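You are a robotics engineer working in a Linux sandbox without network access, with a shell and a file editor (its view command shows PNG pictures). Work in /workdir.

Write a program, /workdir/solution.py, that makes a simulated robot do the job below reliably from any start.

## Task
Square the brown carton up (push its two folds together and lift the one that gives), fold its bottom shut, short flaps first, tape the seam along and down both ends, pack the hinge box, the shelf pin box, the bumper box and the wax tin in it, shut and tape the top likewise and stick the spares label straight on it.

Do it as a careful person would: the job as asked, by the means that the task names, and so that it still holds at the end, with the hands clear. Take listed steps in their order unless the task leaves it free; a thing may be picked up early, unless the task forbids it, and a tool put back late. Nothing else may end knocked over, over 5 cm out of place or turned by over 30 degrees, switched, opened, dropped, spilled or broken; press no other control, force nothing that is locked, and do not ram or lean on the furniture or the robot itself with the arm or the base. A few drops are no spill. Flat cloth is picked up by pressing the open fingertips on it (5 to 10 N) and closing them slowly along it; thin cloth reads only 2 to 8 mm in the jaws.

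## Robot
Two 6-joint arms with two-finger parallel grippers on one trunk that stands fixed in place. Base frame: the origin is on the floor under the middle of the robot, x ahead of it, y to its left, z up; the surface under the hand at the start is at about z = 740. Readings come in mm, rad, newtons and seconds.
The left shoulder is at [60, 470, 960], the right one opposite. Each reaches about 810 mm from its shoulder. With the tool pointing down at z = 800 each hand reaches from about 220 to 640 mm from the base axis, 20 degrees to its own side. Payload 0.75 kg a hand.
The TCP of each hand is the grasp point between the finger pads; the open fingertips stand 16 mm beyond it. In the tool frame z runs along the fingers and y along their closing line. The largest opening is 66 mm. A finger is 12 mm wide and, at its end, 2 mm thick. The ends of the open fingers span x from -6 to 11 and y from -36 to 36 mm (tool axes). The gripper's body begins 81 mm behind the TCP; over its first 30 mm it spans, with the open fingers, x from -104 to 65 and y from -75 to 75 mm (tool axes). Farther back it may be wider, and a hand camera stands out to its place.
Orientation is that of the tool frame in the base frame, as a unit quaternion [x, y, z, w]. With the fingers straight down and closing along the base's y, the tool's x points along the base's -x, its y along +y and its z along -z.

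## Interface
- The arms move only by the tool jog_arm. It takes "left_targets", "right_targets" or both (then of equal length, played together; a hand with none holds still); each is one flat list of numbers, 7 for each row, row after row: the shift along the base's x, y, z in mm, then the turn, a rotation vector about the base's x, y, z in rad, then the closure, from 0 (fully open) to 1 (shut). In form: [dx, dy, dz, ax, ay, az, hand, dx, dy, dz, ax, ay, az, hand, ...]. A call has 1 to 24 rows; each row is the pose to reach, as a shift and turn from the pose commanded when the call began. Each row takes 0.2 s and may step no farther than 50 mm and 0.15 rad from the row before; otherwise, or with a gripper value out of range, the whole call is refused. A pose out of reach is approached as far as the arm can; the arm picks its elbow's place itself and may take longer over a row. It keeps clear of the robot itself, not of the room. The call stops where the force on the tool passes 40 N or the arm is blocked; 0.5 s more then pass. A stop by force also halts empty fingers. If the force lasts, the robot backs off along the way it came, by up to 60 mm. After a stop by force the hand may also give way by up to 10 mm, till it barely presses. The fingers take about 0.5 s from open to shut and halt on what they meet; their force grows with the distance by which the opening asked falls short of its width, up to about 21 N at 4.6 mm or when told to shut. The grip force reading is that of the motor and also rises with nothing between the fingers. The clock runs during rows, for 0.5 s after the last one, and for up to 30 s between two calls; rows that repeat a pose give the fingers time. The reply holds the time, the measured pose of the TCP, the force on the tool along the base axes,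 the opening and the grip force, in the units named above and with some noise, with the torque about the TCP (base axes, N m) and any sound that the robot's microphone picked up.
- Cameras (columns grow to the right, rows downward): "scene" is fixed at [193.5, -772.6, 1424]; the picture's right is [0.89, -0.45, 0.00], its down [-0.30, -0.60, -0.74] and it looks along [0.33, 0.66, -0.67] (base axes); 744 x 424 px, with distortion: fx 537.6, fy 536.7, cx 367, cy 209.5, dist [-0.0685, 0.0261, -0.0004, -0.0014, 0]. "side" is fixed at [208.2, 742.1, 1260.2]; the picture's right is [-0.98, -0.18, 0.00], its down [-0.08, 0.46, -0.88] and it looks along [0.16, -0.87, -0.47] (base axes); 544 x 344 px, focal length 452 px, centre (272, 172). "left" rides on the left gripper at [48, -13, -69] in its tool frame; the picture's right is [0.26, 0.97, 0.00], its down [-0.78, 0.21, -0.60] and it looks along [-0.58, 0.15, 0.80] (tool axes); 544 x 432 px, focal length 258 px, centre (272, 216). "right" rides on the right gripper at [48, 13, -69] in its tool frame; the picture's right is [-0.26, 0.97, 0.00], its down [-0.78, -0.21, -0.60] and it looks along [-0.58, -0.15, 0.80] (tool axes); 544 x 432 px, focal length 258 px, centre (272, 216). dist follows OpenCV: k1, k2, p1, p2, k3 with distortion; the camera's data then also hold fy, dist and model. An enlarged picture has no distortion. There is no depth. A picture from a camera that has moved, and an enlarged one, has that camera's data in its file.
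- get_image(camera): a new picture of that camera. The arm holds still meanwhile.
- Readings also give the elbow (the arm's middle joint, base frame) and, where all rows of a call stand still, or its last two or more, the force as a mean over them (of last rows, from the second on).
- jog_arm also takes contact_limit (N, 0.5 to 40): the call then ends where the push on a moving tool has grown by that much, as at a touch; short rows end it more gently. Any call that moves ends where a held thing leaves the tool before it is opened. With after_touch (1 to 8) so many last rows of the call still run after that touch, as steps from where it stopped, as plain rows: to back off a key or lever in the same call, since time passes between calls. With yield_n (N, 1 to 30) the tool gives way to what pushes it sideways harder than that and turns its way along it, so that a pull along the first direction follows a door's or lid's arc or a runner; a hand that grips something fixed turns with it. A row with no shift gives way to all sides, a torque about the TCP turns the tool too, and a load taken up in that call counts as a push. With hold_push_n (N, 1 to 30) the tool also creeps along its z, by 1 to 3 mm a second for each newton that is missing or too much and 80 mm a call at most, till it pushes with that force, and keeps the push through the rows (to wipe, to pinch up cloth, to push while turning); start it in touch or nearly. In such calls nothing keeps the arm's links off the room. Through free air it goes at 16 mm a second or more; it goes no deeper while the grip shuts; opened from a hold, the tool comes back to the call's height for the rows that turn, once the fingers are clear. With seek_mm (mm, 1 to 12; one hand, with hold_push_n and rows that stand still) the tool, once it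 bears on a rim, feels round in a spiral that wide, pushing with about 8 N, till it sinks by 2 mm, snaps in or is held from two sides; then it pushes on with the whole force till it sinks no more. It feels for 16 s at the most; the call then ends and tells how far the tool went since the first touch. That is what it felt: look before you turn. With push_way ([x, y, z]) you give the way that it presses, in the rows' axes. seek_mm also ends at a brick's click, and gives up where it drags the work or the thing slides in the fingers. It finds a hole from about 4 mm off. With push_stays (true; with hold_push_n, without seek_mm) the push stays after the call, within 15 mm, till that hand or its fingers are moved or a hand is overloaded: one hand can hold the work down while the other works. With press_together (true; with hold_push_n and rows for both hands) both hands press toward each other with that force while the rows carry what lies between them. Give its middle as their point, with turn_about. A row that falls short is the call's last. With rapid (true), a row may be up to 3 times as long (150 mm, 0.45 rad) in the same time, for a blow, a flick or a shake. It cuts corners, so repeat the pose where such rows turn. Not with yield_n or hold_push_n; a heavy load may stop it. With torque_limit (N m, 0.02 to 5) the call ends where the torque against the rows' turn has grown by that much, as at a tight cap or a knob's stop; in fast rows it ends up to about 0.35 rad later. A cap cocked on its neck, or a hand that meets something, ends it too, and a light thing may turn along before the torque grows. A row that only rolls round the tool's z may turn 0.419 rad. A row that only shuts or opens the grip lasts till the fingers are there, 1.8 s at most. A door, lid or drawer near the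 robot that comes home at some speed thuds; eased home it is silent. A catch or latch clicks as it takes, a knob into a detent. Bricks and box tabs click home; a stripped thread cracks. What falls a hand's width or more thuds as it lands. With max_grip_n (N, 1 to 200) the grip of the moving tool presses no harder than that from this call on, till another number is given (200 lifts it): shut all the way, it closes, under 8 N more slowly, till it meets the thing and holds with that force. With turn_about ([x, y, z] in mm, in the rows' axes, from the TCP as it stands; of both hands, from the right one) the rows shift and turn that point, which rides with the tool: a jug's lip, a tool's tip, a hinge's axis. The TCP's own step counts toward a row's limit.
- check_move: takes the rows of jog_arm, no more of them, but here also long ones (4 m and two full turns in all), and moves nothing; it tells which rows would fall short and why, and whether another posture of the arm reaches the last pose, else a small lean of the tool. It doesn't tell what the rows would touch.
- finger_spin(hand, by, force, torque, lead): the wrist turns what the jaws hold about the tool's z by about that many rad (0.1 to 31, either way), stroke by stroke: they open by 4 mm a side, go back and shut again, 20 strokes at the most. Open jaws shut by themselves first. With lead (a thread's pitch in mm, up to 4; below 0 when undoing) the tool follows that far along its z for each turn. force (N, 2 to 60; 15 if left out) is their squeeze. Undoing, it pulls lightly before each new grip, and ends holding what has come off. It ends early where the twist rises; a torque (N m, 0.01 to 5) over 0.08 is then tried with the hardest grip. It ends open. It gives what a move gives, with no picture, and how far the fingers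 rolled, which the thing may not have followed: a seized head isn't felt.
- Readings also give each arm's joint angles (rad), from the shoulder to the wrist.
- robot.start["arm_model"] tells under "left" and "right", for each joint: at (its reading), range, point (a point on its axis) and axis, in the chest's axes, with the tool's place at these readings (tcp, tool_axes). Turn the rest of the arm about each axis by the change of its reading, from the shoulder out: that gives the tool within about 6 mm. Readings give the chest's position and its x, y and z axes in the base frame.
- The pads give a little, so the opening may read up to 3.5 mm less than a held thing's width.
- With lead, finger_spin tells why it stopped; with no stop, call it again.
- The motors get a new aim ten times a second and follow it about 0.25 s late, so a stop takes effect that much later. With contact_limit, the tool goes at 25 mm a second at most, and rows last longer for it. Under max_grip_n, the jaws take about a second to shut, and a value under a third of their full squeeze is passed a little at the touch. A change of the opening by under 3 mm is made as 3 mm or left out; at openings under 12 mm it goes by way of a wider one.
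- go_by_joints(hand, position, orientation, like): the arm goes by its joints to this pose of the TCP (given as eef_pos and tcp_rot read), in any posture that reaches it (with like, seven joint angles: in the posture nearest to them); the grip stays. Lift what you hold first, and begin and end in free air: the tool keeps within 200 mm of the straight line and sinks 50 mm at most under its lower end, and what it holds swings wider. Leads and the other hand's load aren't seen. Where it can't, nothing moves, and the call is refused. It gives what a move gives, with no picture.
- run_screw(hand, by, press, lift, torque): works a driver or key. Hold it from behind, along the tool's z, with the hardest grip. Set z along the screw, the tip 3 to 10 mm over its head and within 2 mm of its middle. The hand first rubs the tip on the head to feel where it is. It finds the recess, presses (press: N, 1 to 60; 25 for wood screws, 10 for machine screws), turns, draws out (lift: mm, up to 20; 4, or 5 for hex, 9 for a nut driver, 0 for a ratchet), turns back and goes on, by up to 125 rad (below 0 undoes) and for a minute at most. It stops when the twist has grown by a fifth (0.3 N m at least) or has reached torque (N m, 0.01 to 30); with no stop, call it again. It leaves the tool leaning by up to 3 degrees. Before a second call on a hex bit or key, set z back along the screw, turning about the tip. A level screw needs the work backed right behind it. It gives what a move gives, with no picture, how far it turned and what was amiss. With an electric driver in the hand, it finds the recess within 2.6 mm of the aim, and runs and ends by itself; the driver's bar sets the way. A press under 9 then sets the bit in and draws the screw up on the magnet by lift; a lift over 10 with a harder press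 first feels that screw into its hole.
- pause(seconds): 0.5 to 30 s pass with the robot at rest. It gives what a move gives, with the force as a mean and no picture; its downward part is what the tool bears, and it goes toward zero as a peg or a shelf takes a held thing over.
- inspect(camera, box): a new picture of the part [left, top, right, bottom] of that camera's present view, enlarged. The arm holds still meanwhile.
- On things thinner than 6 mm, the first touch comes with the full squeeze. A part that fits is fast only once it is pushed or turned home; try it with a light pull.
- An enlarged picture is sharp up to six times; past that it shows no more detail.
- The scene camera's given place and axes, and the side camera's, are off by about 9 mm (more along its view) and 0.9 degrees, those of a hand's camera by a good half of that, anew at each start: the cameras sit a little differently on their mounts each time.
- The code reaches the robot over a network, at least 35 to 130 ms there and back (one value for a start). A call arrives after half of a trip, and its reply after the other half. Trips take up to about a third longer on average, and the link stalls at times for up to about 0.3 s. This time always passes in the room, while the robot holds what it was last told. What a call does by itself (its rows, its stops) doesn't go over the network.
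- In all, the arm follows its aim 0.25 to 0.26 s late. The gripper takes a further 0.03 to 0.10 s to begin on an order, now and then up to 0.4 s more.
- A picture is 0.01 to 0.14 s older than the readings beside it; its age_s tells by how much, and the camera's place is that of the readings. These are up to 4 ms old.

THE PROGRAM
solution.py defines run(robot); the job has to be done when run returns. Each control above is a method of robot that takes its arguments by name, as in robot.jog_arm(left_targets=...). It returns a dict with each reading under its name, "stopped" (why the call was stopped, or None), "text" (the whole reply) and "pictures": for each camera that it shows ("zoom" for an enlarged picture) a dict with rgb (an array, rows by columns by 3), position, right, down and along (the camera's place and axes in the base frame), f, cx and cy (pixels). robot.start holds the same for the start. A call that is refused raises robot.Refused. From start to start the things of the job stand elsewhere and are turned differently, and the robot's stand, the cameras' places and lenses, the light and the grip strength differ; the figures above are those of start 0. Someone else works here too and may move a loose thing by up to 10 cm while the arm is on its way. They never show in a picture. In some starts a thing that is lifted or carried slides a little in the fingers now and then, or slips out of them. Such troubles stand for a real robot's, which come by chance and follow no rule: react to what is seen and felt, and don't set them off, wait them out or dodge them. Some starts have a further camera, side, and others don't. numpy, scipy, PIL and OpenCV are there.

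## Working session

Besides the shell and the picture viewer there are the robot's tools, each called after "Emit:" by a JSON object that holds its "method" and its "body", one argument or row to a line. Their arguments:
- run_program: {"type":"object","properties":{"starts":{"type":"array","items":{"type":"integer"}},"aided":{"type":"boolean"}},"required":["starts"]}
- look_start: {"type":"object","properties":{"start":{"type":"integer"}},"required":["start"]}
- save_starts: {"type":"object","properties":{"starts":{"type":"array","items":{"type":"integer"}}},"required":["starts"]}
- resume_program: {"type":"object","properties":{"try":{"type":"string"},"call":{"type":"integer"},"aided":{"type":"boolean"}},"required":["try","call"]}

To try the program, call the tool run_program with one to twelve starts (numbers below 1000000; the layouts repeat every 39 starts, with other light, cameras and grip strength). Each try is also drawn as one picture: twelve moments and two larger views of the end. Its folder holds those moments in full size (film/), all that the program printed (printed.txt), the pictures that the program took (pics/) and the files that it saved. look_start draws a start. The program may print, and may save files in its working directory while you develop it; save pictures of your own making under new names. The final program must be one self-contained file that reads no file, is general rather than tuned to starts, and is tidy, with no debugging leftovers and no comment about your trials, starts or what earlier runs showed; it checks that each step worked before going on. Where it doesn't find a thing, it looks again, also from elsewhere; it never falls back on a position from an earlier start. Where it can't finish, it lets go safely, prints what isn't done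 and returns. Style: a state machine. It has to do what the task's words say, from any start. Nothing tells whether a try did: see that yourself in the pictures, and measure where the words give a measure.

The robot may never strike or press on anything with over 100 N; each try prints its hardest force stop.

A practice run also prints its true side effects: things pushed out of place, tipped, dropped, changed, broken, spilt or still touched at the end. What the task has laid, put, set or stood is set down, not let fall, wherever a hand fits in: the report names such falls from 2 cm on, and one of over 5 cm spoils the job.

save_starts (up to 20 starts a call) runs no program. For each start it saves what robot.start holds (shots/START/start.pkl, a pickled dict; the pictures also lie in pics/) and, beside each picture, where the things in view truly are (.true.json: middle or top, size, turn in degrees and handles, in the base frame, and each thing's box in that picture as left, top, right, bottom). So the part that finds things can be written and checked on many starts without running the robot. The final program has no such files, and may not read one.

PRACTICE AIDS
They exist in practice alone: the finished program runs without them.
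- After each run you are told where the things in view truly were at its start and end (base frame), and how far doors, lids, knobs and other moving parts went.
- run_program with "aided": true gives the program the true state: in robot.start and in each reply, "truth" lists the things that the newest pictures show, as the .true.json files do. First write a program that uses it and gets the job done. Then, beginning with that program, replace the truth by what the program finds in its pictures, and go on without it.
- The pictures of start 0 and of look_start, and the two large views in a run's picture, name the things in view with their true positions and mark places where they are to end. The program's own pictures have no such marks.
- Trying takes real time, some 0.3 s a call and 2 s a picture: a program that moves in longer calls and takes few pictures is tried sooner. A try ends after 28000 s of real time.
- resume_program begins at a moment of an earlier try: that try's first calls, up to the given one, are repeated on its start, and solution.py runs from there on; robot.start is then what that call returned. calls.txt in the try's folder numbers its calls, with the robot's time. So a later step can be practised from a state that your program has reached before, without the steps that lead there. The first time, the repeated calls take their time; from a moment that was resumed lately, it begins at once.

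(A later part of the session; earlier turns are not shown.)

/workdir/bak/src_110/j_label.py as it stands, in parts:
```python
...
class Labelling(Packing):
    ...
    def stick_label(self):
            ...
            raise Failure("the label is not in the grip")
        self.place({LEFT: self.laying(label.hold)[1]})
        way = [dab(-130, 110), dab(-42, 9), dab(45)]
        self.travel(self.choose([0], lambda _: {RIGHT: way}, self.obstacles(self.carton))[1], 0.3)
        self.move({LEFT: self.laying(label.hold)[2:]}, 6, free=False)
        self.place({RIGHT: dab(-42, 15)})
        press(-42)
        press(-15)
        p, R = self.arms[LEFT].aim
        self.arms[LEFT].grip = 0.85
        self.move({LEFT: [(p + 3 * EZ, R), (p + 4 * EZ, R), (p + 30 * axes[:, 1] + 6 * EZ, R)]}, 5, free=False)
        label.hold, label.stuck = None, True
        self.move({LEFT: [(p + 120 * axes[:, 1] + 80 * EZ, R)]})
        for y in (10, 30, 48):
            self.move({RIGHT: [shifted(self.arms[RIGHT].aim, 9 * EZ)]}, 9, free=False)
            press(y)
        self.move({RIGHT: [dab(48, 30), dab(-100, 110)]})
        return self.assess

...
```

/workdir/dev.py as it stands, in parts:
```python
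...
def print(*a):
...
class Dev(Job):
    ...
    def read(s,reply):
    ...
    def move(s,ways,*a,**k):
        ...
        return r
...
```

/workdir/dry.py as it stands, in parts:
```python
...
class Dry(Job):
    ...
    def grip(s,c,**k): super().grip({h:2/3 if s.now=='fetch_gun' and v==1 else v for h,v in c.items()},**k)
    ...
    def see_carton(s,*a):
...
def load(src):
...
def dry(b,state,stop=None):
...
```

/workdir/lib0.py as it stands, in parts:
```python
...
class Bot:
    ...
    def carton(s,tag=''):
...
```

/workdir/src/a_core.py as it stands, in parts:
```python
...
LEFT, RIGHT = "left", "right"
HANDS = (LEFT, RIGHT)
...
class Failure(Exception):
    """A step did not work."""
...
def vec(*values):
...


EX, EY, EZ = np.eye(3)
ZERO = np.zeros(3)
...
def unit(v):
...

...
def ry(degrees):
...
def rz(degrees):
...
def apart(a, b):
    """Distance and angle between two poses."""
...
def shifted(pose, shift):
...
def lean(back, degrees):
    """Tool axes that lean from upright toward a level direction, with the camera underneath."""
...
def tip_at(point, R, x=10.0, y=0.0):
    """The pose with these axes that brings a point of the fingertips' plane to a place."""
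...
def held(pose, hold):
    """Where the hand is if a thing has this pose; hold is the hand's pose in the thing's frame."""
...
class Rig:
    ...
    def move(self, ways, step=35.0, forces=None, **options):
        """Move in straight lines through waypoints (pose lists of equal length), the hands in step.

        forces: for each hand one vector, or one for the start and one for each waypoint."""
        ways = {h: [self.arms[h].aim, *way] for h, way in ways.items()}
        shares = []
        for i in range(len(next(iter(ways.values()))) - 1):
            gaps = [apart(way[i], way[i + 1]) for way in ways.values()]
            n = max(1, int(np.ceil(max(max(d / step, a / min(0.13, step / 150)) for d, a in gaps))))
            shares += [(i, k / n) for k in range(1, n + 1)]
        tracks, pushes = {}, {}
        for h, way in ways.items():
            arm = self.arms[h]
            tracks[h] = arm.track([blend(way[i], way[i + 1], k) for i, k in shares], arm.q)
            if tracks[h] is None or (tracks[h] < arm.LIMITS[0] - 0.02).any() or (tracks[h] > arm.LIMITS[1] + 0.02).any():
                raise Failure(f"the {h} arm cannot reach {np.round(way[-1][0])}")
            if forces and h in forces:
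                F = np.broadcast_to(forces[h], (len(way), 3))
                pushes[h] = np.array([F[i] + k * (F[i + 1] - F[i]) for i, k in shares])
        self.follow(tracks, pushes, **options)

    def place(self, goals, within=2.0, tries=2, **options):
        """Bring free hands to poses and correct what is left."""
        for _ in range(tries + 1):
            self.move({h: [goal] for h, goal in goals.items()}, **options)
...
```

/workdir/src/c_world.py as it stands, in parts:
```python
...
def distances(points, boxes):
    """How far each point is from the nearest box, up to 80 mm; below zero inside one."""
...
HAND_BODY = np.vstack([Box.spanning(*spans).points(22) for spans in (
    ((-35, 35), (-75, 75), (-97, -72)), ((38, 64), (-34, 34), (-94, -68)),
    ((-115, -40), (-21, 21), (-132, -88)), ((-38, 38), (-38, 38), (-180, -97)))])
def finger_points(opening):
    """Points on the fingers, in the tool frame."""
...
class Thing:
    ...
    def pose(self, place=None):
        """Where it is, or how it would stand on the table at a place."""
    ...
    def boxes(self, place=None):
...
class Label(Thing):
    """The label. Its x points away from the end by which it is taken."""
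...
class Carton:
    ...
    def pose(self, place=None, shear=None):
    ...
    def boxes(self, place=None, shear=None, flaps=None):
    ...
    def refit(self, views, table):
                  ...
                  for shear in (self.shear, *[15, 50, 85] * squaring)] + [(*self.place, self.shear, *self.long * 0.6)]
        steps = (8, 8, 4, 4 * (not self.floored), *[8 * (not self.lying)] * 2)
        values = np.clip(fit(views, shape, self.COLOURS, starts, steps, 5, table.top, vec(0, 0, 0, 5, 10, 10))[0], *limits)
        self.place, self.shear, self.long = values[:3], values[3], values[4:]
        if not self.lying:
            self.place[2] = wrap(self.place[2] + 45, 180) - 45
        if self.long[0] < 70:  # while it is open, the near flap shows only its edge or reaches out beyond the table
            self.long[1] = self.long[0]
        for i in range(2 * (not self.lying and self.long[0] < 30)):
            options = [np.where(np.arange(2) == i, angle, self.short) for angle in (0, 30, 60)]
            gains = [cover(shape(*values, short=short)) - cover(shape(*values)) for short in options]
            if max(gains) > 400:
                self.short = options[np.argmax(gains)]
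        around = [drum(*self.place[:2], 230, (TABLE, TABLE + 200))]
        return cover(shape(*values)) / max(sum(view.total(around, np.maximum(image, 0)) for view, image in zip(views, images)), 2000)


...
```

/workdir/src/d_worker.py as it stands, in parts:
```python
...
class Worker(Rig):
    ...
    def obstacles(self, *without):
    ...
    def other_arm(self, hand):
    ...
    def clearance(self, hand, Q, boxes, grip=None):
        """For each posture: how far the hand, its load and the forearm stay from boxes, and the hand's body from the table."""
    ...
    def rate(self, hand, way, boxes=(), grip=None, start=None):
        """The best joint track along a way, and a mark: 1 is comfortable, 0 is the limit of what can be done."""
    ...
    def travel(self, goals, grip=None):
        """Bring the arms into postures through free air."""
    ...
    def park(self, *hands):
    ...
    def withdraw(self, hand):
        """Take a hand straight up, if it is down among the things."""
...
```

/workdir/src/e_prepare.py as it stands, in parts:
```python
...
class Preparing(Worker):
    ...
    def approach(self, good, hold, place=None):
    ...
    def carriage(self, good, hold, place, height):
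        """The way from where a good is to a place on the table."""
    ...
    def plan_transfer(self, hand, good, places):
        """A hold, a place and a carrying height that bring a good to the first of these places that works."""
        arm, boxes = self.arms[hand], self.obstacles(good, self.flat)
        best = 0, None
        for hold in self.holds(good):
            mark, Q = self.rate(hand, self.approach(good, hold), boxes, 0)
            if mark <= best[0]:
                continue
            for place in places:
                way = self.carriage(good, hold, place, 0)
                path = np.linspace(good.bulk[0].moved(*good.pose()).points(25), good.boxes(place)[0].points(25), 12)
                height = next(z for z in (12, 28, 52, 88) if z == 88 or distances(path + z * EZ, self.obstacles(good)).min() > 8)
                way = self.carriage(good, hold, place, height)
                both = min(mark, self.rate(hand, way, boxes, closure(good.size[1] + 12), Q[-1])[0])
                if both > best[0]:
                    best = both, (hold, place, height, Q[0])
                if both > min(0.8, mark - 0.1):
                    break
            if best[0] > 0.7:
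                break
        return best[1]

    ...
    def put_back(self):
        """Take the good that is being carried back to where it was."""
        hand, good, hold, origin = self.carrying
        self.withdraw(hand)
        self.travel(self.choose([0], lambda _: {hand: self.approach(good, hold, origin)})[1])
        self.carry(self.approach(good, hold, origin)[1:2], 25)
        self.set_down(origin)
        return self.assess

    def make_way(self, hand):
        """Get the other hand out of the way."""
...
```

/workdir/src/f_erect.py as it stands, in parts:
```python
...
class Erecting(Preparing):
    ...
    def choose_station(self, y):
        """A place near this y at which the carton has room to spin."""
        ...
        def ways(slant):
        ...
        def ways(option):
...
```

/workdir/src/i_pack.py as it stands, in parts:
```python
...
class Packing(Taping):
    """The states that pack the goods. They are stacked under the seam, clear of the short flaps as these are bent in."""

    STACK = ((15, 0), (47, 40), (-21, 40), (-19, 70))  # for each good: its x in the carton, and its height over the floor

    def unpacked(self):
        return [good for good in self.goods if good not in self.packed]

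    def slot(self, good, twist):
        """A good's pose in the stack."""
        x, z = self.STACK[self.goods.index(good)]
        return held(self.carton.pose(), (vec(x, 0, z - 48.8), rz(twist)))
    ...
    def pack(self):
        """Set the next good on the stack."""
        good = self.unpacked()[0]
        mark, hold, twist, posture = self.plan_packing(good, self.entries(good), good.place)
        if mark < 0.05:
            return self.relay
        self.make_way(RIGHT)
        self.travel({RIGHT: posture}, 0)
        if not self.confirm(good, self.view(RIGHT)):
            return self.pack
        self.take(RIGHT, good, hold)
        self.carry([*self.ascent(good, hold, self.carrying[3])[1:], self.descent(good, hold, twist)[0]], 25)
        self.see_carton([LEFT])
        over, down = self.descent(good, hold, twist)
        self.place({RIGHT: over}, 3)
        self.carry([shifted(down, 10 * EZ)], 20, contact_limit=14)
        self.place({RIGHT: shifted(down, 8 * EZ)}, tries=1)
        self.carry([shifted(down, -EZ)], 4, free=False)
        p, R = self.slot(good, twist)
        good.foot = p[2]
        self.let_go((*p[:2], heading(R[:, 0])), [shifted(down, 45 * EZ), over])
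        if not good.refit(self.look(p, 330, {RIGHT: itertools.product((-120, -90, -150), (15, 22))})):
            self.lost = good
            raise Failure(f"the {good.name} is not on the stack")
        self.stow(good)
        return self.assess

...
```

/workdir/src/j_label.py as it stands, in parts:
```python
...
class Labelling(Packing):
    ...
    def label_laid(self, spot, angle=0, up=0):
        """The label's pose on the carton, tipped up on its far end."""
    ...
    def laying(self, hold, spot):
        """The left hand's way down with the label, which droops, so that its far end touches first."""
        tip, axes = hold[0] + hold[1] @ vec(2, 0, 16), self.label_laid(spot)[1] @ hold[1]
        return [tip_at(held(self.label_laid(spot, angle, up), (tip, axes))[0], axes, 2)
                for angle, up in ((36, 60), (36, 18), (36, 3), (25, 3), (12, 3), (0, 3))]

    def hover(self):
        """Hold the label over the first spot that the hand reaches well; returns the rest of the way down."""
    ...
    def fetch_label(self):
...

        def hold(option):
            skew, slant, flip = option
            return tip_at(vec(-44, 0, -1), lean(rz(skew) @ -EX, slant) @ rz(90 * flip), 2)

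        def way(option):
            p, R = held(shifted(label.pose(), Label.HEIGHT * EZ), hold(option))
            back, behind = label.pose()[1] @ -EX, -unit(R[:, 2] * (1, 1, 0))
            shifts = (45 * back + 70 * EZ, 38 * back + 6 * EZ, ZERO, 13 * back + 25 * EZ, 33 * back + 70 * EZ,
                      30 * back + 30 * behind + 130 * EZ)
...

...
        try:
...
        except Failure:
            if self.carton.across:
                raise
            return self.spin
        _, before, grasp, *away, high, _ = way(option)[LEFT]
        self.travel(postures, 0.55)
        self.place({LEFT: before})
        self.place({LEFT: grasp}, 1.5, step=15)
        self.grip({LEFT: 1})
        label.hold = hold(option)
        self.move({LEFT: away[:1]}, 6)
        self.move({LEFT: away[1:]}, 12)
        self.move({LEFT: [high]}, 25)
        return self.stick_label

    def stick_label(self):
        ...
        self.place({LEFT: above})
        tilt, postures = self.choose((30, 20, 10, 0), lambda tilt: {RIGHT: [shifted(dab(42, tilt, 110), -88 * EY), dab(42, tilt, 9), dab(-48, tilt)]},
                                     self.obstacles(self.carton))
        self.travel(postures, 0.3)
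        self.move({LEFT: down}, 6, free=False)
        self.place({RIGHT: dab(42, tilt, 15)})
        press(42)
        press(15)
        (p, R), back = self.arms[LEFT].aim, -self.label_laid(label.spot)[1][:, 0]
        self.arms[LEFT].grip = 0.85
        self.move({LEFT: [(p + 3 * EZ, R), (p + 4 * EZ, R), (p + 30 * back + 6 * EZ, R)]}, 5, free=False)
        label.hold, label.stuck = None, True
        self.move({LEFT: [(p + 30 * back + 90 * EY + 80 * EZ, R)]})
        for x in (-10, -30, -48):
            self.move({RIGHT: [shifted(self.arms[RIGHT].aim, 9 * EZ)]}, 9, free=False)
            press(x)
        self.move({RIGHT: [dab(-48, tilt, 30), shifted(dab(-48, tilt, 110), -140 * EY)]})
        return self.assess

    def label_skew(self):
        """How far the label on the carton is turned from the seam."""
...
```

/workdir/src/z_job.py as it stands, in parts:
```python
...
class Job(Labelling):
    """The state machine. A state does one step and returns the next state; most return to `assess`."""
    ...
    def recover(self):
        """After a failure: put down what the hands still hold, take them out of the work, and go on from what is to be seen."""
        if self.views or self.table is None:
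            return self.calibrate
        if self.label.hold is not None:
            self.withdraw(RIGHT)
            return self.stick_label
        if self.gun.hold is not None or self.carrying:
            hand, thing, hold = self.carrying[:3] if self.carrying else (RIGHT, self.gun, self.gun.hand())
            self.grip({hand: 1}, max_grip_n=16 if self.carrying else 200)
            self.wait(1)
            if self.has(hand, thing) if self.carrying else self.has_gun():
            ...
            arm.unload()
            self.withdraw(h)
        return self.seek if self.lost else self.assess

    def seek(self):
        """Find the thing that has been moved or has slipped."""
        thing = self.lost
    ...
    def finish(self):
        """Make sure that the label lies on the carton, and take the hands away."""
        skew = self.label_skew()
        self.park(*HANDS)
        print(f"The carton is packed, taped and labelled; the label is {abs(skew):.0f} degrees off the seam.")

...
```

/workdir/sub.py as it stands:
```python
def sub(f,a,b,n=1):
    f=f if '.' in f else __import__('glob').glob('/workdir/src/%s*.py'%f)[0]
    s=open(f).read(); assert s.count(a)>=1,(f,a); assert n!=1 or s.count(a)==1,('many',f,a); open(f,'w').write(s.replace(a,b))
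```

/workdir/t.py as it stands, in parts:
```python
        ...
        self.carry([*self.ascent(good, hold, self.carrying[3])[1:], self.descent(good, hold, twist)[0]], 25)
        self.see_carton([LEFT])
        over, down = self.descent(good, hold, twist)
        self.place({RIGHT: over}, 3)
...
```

```bash
cd /workdir && python3 - <<'E'
from sub import sub
sub('j_','''        """The left hand's way down with the label, which droops, so that its far end touches first."""
        tip, axes = hold[0] + hold[1] @ vec(2, 0, 16), self.label_laid(spot)[1] @ hold[1]
        return [tip_at(held(self.label_laid(spot, angle, up), (tip, axes))[0], axes, 2)
''','''        """The left hand's way down with the label, which droops, so that its far end touches first.

        The jaws are pitched so far that the lower finger clears the carton."""
        tip, axes = hold[0] + hold[1] @ vec(3.5, 0, 16), self.label_laid(spot)[1] @ ry(18 / max(hold[1][0, 2], 0.7)) @ hold[1]
        return [tip_at(held(self.label_laid(spot, angle, up), (tip, axes))[0], axes, 3.5)
''')
sub('j_','''        def hold(option):
            skew, slant, flip = option
            return tip_at(vec(-44, 0, -1), lean(rz(skew) @ -EX, slant) @ rz(90 * flip), 2)

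        def way(option):
            p, R = held(shifted(label.pose(), Label.HEIGHT * EZ), hold(option))
            back, behind = label.pose()[1] @ -EX, -unit(R[:, 2] * (1, 1, 0))
            shifts = (45 * back + 70 * EZ, 38 * back + 6 * EZ, ZERO, 13 * back + 25 * EZ, 33 * back + 70 * EZ,
                      30 * back + 30 * behind + 130 * EZ)
            return {LEFT: [(p + shift, R) for shift in shifts] + self.laying(hold(option), 90 if self.carton.across else 10)[:2]}

        options = itertools.product(range(0, -76, -15), (72, 66), (1, -1))
        try:
            option, postures = self.choose(options, way, self.obstacles(feeder), 0.55, -0.1 if self.carton.across else 0.5)
''','''        def hold(skew, flip, slant=90):
            """A hand that comes from the side takes the label by its corner. Once shut, the jaws lie in its plane."""
            side = np.sin(np.radians(-skew))
            return tip_at(vec(-44 - 3 * side, 24 * side, -1), lean(rz(skew) @ -EX, slant) @ rz(90 * flip), 3.5)

        def way(option):
            p, R = held(shifted(label.pose(), Label.HEIGHT * EZ), hold(*option))
            back, behind = label.pose()[1] @ -EX, -unit(R[:, 2] * (1, 1, 0))
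            shifts = (45 * behind + 70 * EZ, 38 * behind + 6 * EZ, ZERO, 13 * back + 25 * EZ, 33 * back + 70 * EZ,
                      30 * back + 30 * behind + 130 * EZ)
            return {LEFT: [(p + shift, R) for shift in shifts] + self.laying(hold(*option[:2]), 90 if self.carton.across else 10)[:2]}

        options = itertools.product(range(0, -76, -15), (1, -1), (72, 66))
        try:
            option, postures = self.choose(options, way, [*self.obstacles(feeder), feeder.boxes()[0]], 0.55,
                                           -0.1 if self.carton.across else 0.5)
''')
sub('j_','''        self.grip({LEFT: 1})
        label.hold = hold(option)
''','''        if apart(self.pose(LEFT), grasp)[0] > 6:
            self.move({LEFT: [before]}, 15)
            raise Failure("the fingers do not get round the label")
        self.grip({LEFT: 1})
        label.hold = hold(*option[:2])
''')
sub('j_',"(p, R), back = self.arms[LEFT].aim, -self.label_laid(label.spot)[1][:, 0]\n","p, R = self.arms[LEFT].aim\n        back = -unit(R[:, 2] * (1, 1, 0))\n")
sub('j_',"p + 30 * back + 90 * EY + 80 * EZ","p + 120 * back + 80 * EZ")
# short flaps: only flaps taken to be folded are checked
sub('c_',"        for i in range(2 * (not self.lying and self.long[0] < 30)):\n","        for i in np.flatnonzero(self.short > 60) if self.long[0] < 30 else ():  # do the flaps that were bent in stay there?\n")
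# packing
sub('i_',"        self.see_carton([LEFT])\n","")
sub('i_',"STACK = ((15, 0), (47, 40), (-21, 40), (-19, 70))","STACK = ((15, 0), (50, 40), (-23, 40), (-20, 70))")
sub('e_',"        self.withdraw(hand)\n        self.travel(self.choose","        self.withdraw(hand)\n        self.make_way(hand)\n        self.travel(self.choose")
sub('e_',"                way = self.carriage(good, hold, place, height)\n","                way = [*self.carriage(good, hold, place, height), *self.approach(good, hold, place)[1::-1]]\n")
sub('e_',"                way = self.carriage(good, hold, place, 0)\n","")
sub('a_','''        self.follow(tracks, pushes, **options)
''','''        self.follow(tracks, pushes, **options)
        for h in ways.keys() - pushes.keys():
            if apart(self.pose(h), ways[h][-1])[0] > 35:
                raise Failure(f"the {h} hand is held up")
''')
sub('z_','''            self.withdraw(h)
        return self.seek''','''            self.withdraw(h)
        for h in (*HANDS, LEFT):
            with suppress(Failure):
                self.park(h)
        return self.seek''')
E
cat > t5.py <<'E'
import sys; A=sys.argv[1:]; sys.argv=['x']; exec(open('/workdir/dry.py').read())
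L=pickle.load(open('v/labels.pkl','rb'))
old=Dry.follow
def follow(s,tracks,*a,**k):
    for h,Q in tracks.items():
        if s.now=='stick_label':
            s.gap=min(s.gap,s.clearance(h,Q,s.other_arm(h)).min())
            if h==LEFT: s.low=min(s.low,s.clearance(h,Q,s.obstacles(),1).min())
    return old(s,tracks,*a,**k)
Dry.follow=follow; ch=Dry.choose
def choose(s,o,w,boxes=(),grip=None,least=-.1):
    r=Job.choose(s,o,w,boxes,grip,least)
    if grip==.55: s.opt=r[0],round(float(s.rate(LEFT,w(r[0])[LEFT],boxes,grip)[0]),2)
    return r
Dry.choose=choose
for k in map(int,A):
  for front in (189,273):
    b,s=load('110_start45/669'); b.table.front=front; b.feeder.place=L[k]+rz(L[k][2])@vec(26,0,0); b.station=b.choose_station(-155); b.carton.place=vec(*b.station,0); b.sealed=True; b.gap=b.low=99; b.quiet=True
    try: dry(b,s); print(k,b.station,b.opt,'across',b.carton.across,'spot',b.label.spot,'gap %.0f low %.0f'%(b.gap,b.low))
    except Failure as f: print(k,'FAIL',b.now,f)
E
(python3 t5.py 0 2 5 6 11 > v/d1.txt 2>&1 &) ; python3 t5.py 14 21 30 33 31 > v/d2.txt 2>&1; sleep 8; cat v/d1.txt v/d2.txt | grep -v "^The carton" | cut -c1-200
```

```text
0 [ 350. -155.] ((0, 1, 72), 0.94) across False spot 50 gap 27 low -2
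0 [ 383. -155.] ((0, 1, 72), 0.94) across False spot 50 gap 27 low -2
2 [ 350. -155.] ((0, 1, 72), 0.96) across False spot 50 gap 27 low -2
2 [ 383. -155.] ((0, 1, 72), 0.96) across False spot 50 gap 27 low -2
5 FAIL finish the left arm finds no free way
5 FAIL finish the left arm finds no free way
6 [ 350. -155.] ((-30, -1, 72), 0.96) across True spot 90 gap 15 low -5
6 [ 383. -155.] ((-30, -1, 72), 0.96) across True spot 50 gap 23 low -10
11 [ 350. -155.] ((-15, 1, 66), 0.92) across False spot 50 gap 26 low -2
11 [ 383. -155.] ((-15, -1, 72), 0.94) across False spot 30 gap 26 low -2
14 [ 350. -155.] ((-45, 1, 72), 0.93) across False spot 10 gap 23 low -2
14 [ 383. -155.] ((-15, -1, 72), 0.95) across True spot 50 gap 26 low -14
21 [ 350. -155.] ((-15, -1, 72), 0.97) across False spot 50 gap 26 low -2
21 [ 383. -155.] ((-15, -1, 72), 0.97) across False spot 30 gap 26 low -2
30 [ 350. -155.] ((-30, -1, 72), 0.98) across True spot 90 gap 15 low -5
30 [ 383. -155.] ((-30, -1, 72), 0.98) across True spot 50 gap 23 low -10
33 [ 350. -155.] ((-45, -1, 72), 0.97) across True spot 70 gap 15 low -4
33 [ 383. -155.] ((-45, -1, 72), 0.97) across True spot 50 gap 15 low -1
31 [ 350. -155.] ((0, -1, 72), 0.93) across False spot 50 gap 27 low -2
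31 [ 383. -155.] ((0, -1, 72), 0.93) across False spot 50 gap 27 low -2
```

```bash
cd /workdir && python3 - <<'E'
from sub import sub
sub('z_','''        skew = self.label_skew()
        self.park(*HANDS)
''','''        self.make_way(RIGHT)
        skew = self.label_skew()
        self.park(RIGHT)
''')
sub('t5.py',"            if h==LEFT: s.low","""            if h==LEFT and (c:=s.clearance(h,Q,s.obstacles(),1)).min()<-4:
                p,R=s.arms[h].pose(Q[c.argmin()]); P=p+np.vstack([finger_points(0),HAND_BODY])@R.T; d=distances(P,s.obstacles()); print('   ',c.min(),p,R[:,2].round(2),P[d.argmin()],d.min(),(P[d.argmin()]-p)@R)
            if h==LEFT: s.low""")
E
python3 t5.py 5 14 30 | grep -v "^The carton" | cut -c1-200
```

```text
    -9.762488973012807 [295.6 -90.1 857.6] [ 0.9 -0.3 -0.3] [174.2 -98.8 819.4] -9.762488973012807 [ 35.  75. -97.]
    -4.239492867713807 [273.9 -84.  876.1] [ 0.9 -0.3 -0.3] [179.8 -82.2 828.8] -4.239492867713807 [ 17.5  75.  -72. ]
5 [ 350. -155.] ((-15, -1, 66), 0.89) across True spot 90 gap 20 low -10
    -13.58546761186949 [288.6 -90.1 857.6] [ 0.9 -0.3 -0.3] [167.2 -98.8 819.4] -13.58546761186949 [ 35.  75. -97.]
    -5.696297114123695 [266.9 -84.  876.1] [ 0.9 -0.3 -0.3] [177.1 -65.3 827.3] -5.696297114123695 [  0.  75. -72.]
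5 [ 383. -155.] ((-15, -1, 66), 0.89) across True spot 50 gap 26 low -14
14 [ 350. -155.] ((-45, 1, 72), 0.93) across False spot 10 gap 23 low -2
    -13.58546761186949 [288.6 -90.1 857.6] [ 0.9 -0.3 -0.3] [167.2 -98.8 819.4] -13.58546761186949 [ 35.  75. -97.]
    -5.6962971141234675 [266.9 -84.  876.1] [ 0.9 -0.3 -0.3] [177.1 -65.3 827.3] -5.6962971141234675 [ -0.  75. -72.]
14 [ 383. -155.] ((-15, -1, 72), 0.95) across True spot 50 gap 26 low -14
    -4.856552492414039 [300.7 -73.2 857.3] [ 0.8 -0.5 -0.3] [179.1 -55.  823.2] -4.856552492414039 [ 35.  75. -97.]
30 [ 350. -155.] ((-30, -1, 72), 0.98) across True spot 90 gap 15 low -5
    -9.803595684699303 [293.7 -73.2 857.3] [ 0.8 -0.5 -0.3] [172.1 -55.  823.2] -9.803595684699303 [ 35.  75. -97.]
30 [ 383. -155.] ((-30, -1, 72), 0.98) across True spot 50 gap 23 low -10
```

```bash
cd /workdir && ls && wc -l src/*.py && cat src/j_label.py && cat t5.py
```

```text
ana.py
ba.py
bak
cal
cal.pkl
design.py
dev.py
dry.py
e.py
e0.py
e1.py
fit.py
gen.py
idn.py
lay.py
lay2.py
lg.py
lib0.py
lr.sh
mk.sh
mont.py
off.py
pics
plot.py
runs
sfm.py
sh.sh
shots
sm.py
solution.py
src
start0
sub.py
t.py
t1.py
t2.py
t3.py
t4.py
t5.py
tr.sh
v
   379 src/a_core.py
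   276 src/b_vision.py
   329 src/c_world.py
   132 src/d_worker.py
   258 src/e_prepare.py
   349 src/f_erect.py
   129 src/g_close.py
   138 src/h_tape.py
   104 src/i_pack.py
   121 src/j_label.py
   132 src/z_job.py
  2347 total


# ------------------------------------------------------------------- labelling

class Labelling(Packing):
    """The states that stick the label on a long flap, with its long side along the seam."""

    SPOTS = (50, 30, 70, 10, 90)  # how far past the middle of the flap the label's far end may lie

    def label_laid(self, spot, angle=0, up=0):
        """The label's pose on the carton, tipped up on its far end."""
        sense = 1 if self.carton.across else -1
        end = held(self.carton.pose(), (vec(-43, sense * spot, 52.5 + up), rz(90 * sense)))
        return held(end, (ry(angle) @ vec(-57, 0, 0), ry(angle)))

    def laying(self, hold, spot):
        """The left hand's way down with the label, which droops, so that its far end touches first.

        The jaws are pitched so far that the lower finger clears the carton."""
        tip, axes = hold[0] + hold[1] @ vec(3.5, 0, 16), self.label_laid(spot)[1] @ ry(18 / max(hold[1][0, 2], 0.7)) @ hold[1]
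        return [tip_at(held(self.label_laid(spot, angle, up), (tip, axes))[0], axes, 3.5)
                for angle, up in ((36, 60), (36, 18), (36, 3), (25, 3), (12, 3), (0, 3))]

    def hover(self):
        """Hold the label over the first spot that the hand reaches well; returns the rest of the way down."""
        ways = {spot: self.laying(self.label.hold, spot) for spot in self.SPOTS}
        marks = {spot: self.rate(LEFT, way, [TRUNK], start=self.arms[LEFT].q)[0] for spot, way in ways.items()}
        self.label.spot = max(ways, key=lambda spot: min(marks[spot], 0.8))
        self.place({LEFT: ways[self.label.spot][0]})
        return ways[self.label.spot][1:]

    def fetch_label(self):
        """Pinch the label by the end that stands out, and peel it off the feeder. A carton that is in the way is turned first."""
        label, feeder = self.label, self.feeder
        self.make_way(LEFT)
        views = self.look(feeder.pose()[0] + 75 * EZ, 230, {LEFT: itertools.product((150, 120, 180), (30, 40, 50))})
        if not feeder.refit(views):
            self.find(feeder)
            return self.fetch_label
        expected = feeder.place + rz(feeder.place[2]) @ vec(-26, 0, 0)
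        if not label.refit(views, [expected]) or np.abs(label.place - expected).max() > 15:
            raise Failure("the label is not on its feeder")

        def hold(skew, flip, slant=90):
            """A hand that comes from the side takes the label by its corner. Once shut, the jaws lie in its plane."""
            side = np.sin(np.radians(-skew))
            return tip_at(vec(-44 - 3 * side, 24 * side, -1), lean(rz(skew) @ -EX, slant) @ rz(90 * flip), 3.5)

        def way(option):
            p, R = held(shifted(label.pose(), Label.HEIGHT * EZ), hold(*option))
            back, behind = label.pose()[1] @ -EX, -unit(R[:, 2] * (1, 1, 0))
            shifts = (45 * behind + 70 * EZ, 38 * behind + 6 * EZ, ZERO, 13 * back + 25 * EZ, 33 * back + 70 * EZ,
                      30 * back + 30 * behind + 130 * EZ)
            return {LEFT: [(p + shift, R) for shift in shifts] + self.laying(hold(*option[:2]), 90 if self.carton.across else 10)[:2]}

        options = itertools.product(range(0, -76, -15), (1, -1), (72, 66))
        try:
            option, postures = self.choose(options, way, [*self.obstacles(feeder), feeder.boxes()[0]], 0.55,
                                           -0.1 if self.carton.across else 0.5)
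        except Failure:
            if self.carton.across:
                raise
            return self.spin
        _, before, grasp, *away, high, _ = way(option)[LEFT]
        self.travel(postures, 0.55)
        self.place({LEFT: before})
        self.place({LEFT: grasp}, 1.5, step=15)
        if apart(self.pose(LEFT), grasp)[0] > 6:
            self.move({LEFT: [before]}, 15)
            raise Failure("the fingers do not get round the label")
        self.grip({LEFT: 1})
        label.hold = hold(*option[:2])
        self.move({LEFT: away[:1]}, 6)
        self.move({LEFT: away[1:]}, 12)
        self.move({LEFT: [high]}, 25)
        return self.stick_label

    def stick_label(self):
        """Lay the label down from its far end, let go of it, and dab it on."""
        label = self.label

        def dab(x, tilt, up=0):
            p, R = self.label_laid(label.spot)
            return tip_at(p + R @ vec(x, 0, up), lean(R[:, 0], tilt))

        def press(x):
            self.move({RIGHT: [dab(x, tilt, 9), dab(x, tilt), dab(x, tilt)]}, 7, {RIGHT: np.outer((0, 0, -2, -6), EZ)})

        self.hover()
        views = self.look(self.label_laid(label.spot, 36, 60)[0], 260, {RIGHT: itertools.product((-90, -110, -70), (30, 38, 46))})
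        if not label.refit_hold(views, self.pose(LEFT)):
            label.hold = None
            raise Failure("the label is not in the grip")
        above, *down = self.hover()
        self.place({LEFT: above})
        tilt, postures = self.choose((30, 20, 10, 0), lambda tilt: {RIGHT: [shifted(dab(42, tilt, 110), -88 * EY), dab(42, tilt, 9), dab(-48, tilt)]},
                                     self.obstacles(self.carton))
        self.travel(postures, 0.3)
        self.move({LEFT: down}, 6, free=False)
        self.place({RIGHT: dab(42, tilt, 15)})
        press(42)
        press(15)
        p, R = self.arms[LEFT].aim
        back = -unit(R[:, 2] * (1, 1, 0))
        self.arms[LEFT].grip = 0.85
        self.move({LEFT: [(p + 3 * EZ, R), (p + 4 * EZ, R), (p + 30 * back + 6 * EZ, R)]}, 5, free=False)
        label.hold, label.stuck = None, True
        self.move({LEFT: [(p + 120 * back + 80 * EZ, R)]})
        for x in (-10, -30, -48):
            self.move({RIGHT: [shifted(self.arms[RIGHT].aim, 9 * EZ)]}, 9, free=False)
            press(x)
        self.move({RIGHT: [dab(-48, tilt, 30), shifted(dab(-48, tilt, 110), -140 * EY)]})
        return self.assess

    def label_skew(self):
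        """How far the label on the carton is turned from the seam."""
        label, (p, R) = self.label, self.label_laid(self.label.spot)
        label.foot = p[2] - Label.HEIGHT
        if not label.refit(self.look(p, 280, {RIGHT: itertools.product((-90, -120), (20, 30))}), [(*p[:2], heading(R[:, 0]))]):
            raise Failure("the label does not show on the carton")
        return wrap(label.place[2] - heading(R[:, 0]), 180)
import sys; A=sys.argv[1:]; sys.argv=['x']; exec(open('/workdir/dry.py').read())
L=pickle.load(open('v/labels.pkl','rb'))
old=Dry.follow
def follow(s,tracks,*a,**k):
    for h,Q in tracks.items():
        if s.now=='stick_label':
            s.gap=min(s.gap,s.clearance(h,Q,s.other_arm(h)).min())
            if h==LEFT and (c:=s.clearance(h,Q,s.obstacles(),1)).min()<-4:
                p,R=s.arms[h].pose(Q[c.argmin()]); P=p+np.vstack([finger_points(0),HAND_BODY])@R.T; d=distances(P,s.obstacles()); print('   ',c.min(),p,R[:,2].round(2),P[d.argmin()],d.min(),(P[d.argmin()]-p)@R)
            if h==LEFT: s.low=min(s.low,s.clearance(h,Q,s.obstacles(),1).min())
    return old(s,tracks,*a,**k)
Dry.follow=follow; ch=Dry.choose
def choose(s,o,w,boxes=(),grip=None,least=-.1):
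    r=Job.choose(s,o,w,boxes,grip,least)
    if grip==.55: s.opt=r[0],round(float(s.rate(LEFT,w(r[0])[LEFT],boxes,grip)[0]),2)
    return r
Dry.choose=choose
for k in map(int,A):
  for front in (189,273):
    b,s=load('110_start45/669'); b.table.front=front; b.feeder.place=L[k]+rz(L[k][2])@vec(26,0,0); b.station=b.choose_station(-155); b.carton.place=vec(*b.station,0); b.sealed=True; b.gap=b.low=99; b.quiet=True
    try: dry(b,s); print(k,b.station,b.opt,'across',b.carton.across,'spot',b.label.spot,'gap %.0f low %.0f'%(b.gap,b.low))
    except Failure as f: print(k,'FAIL',b.now,f)
```

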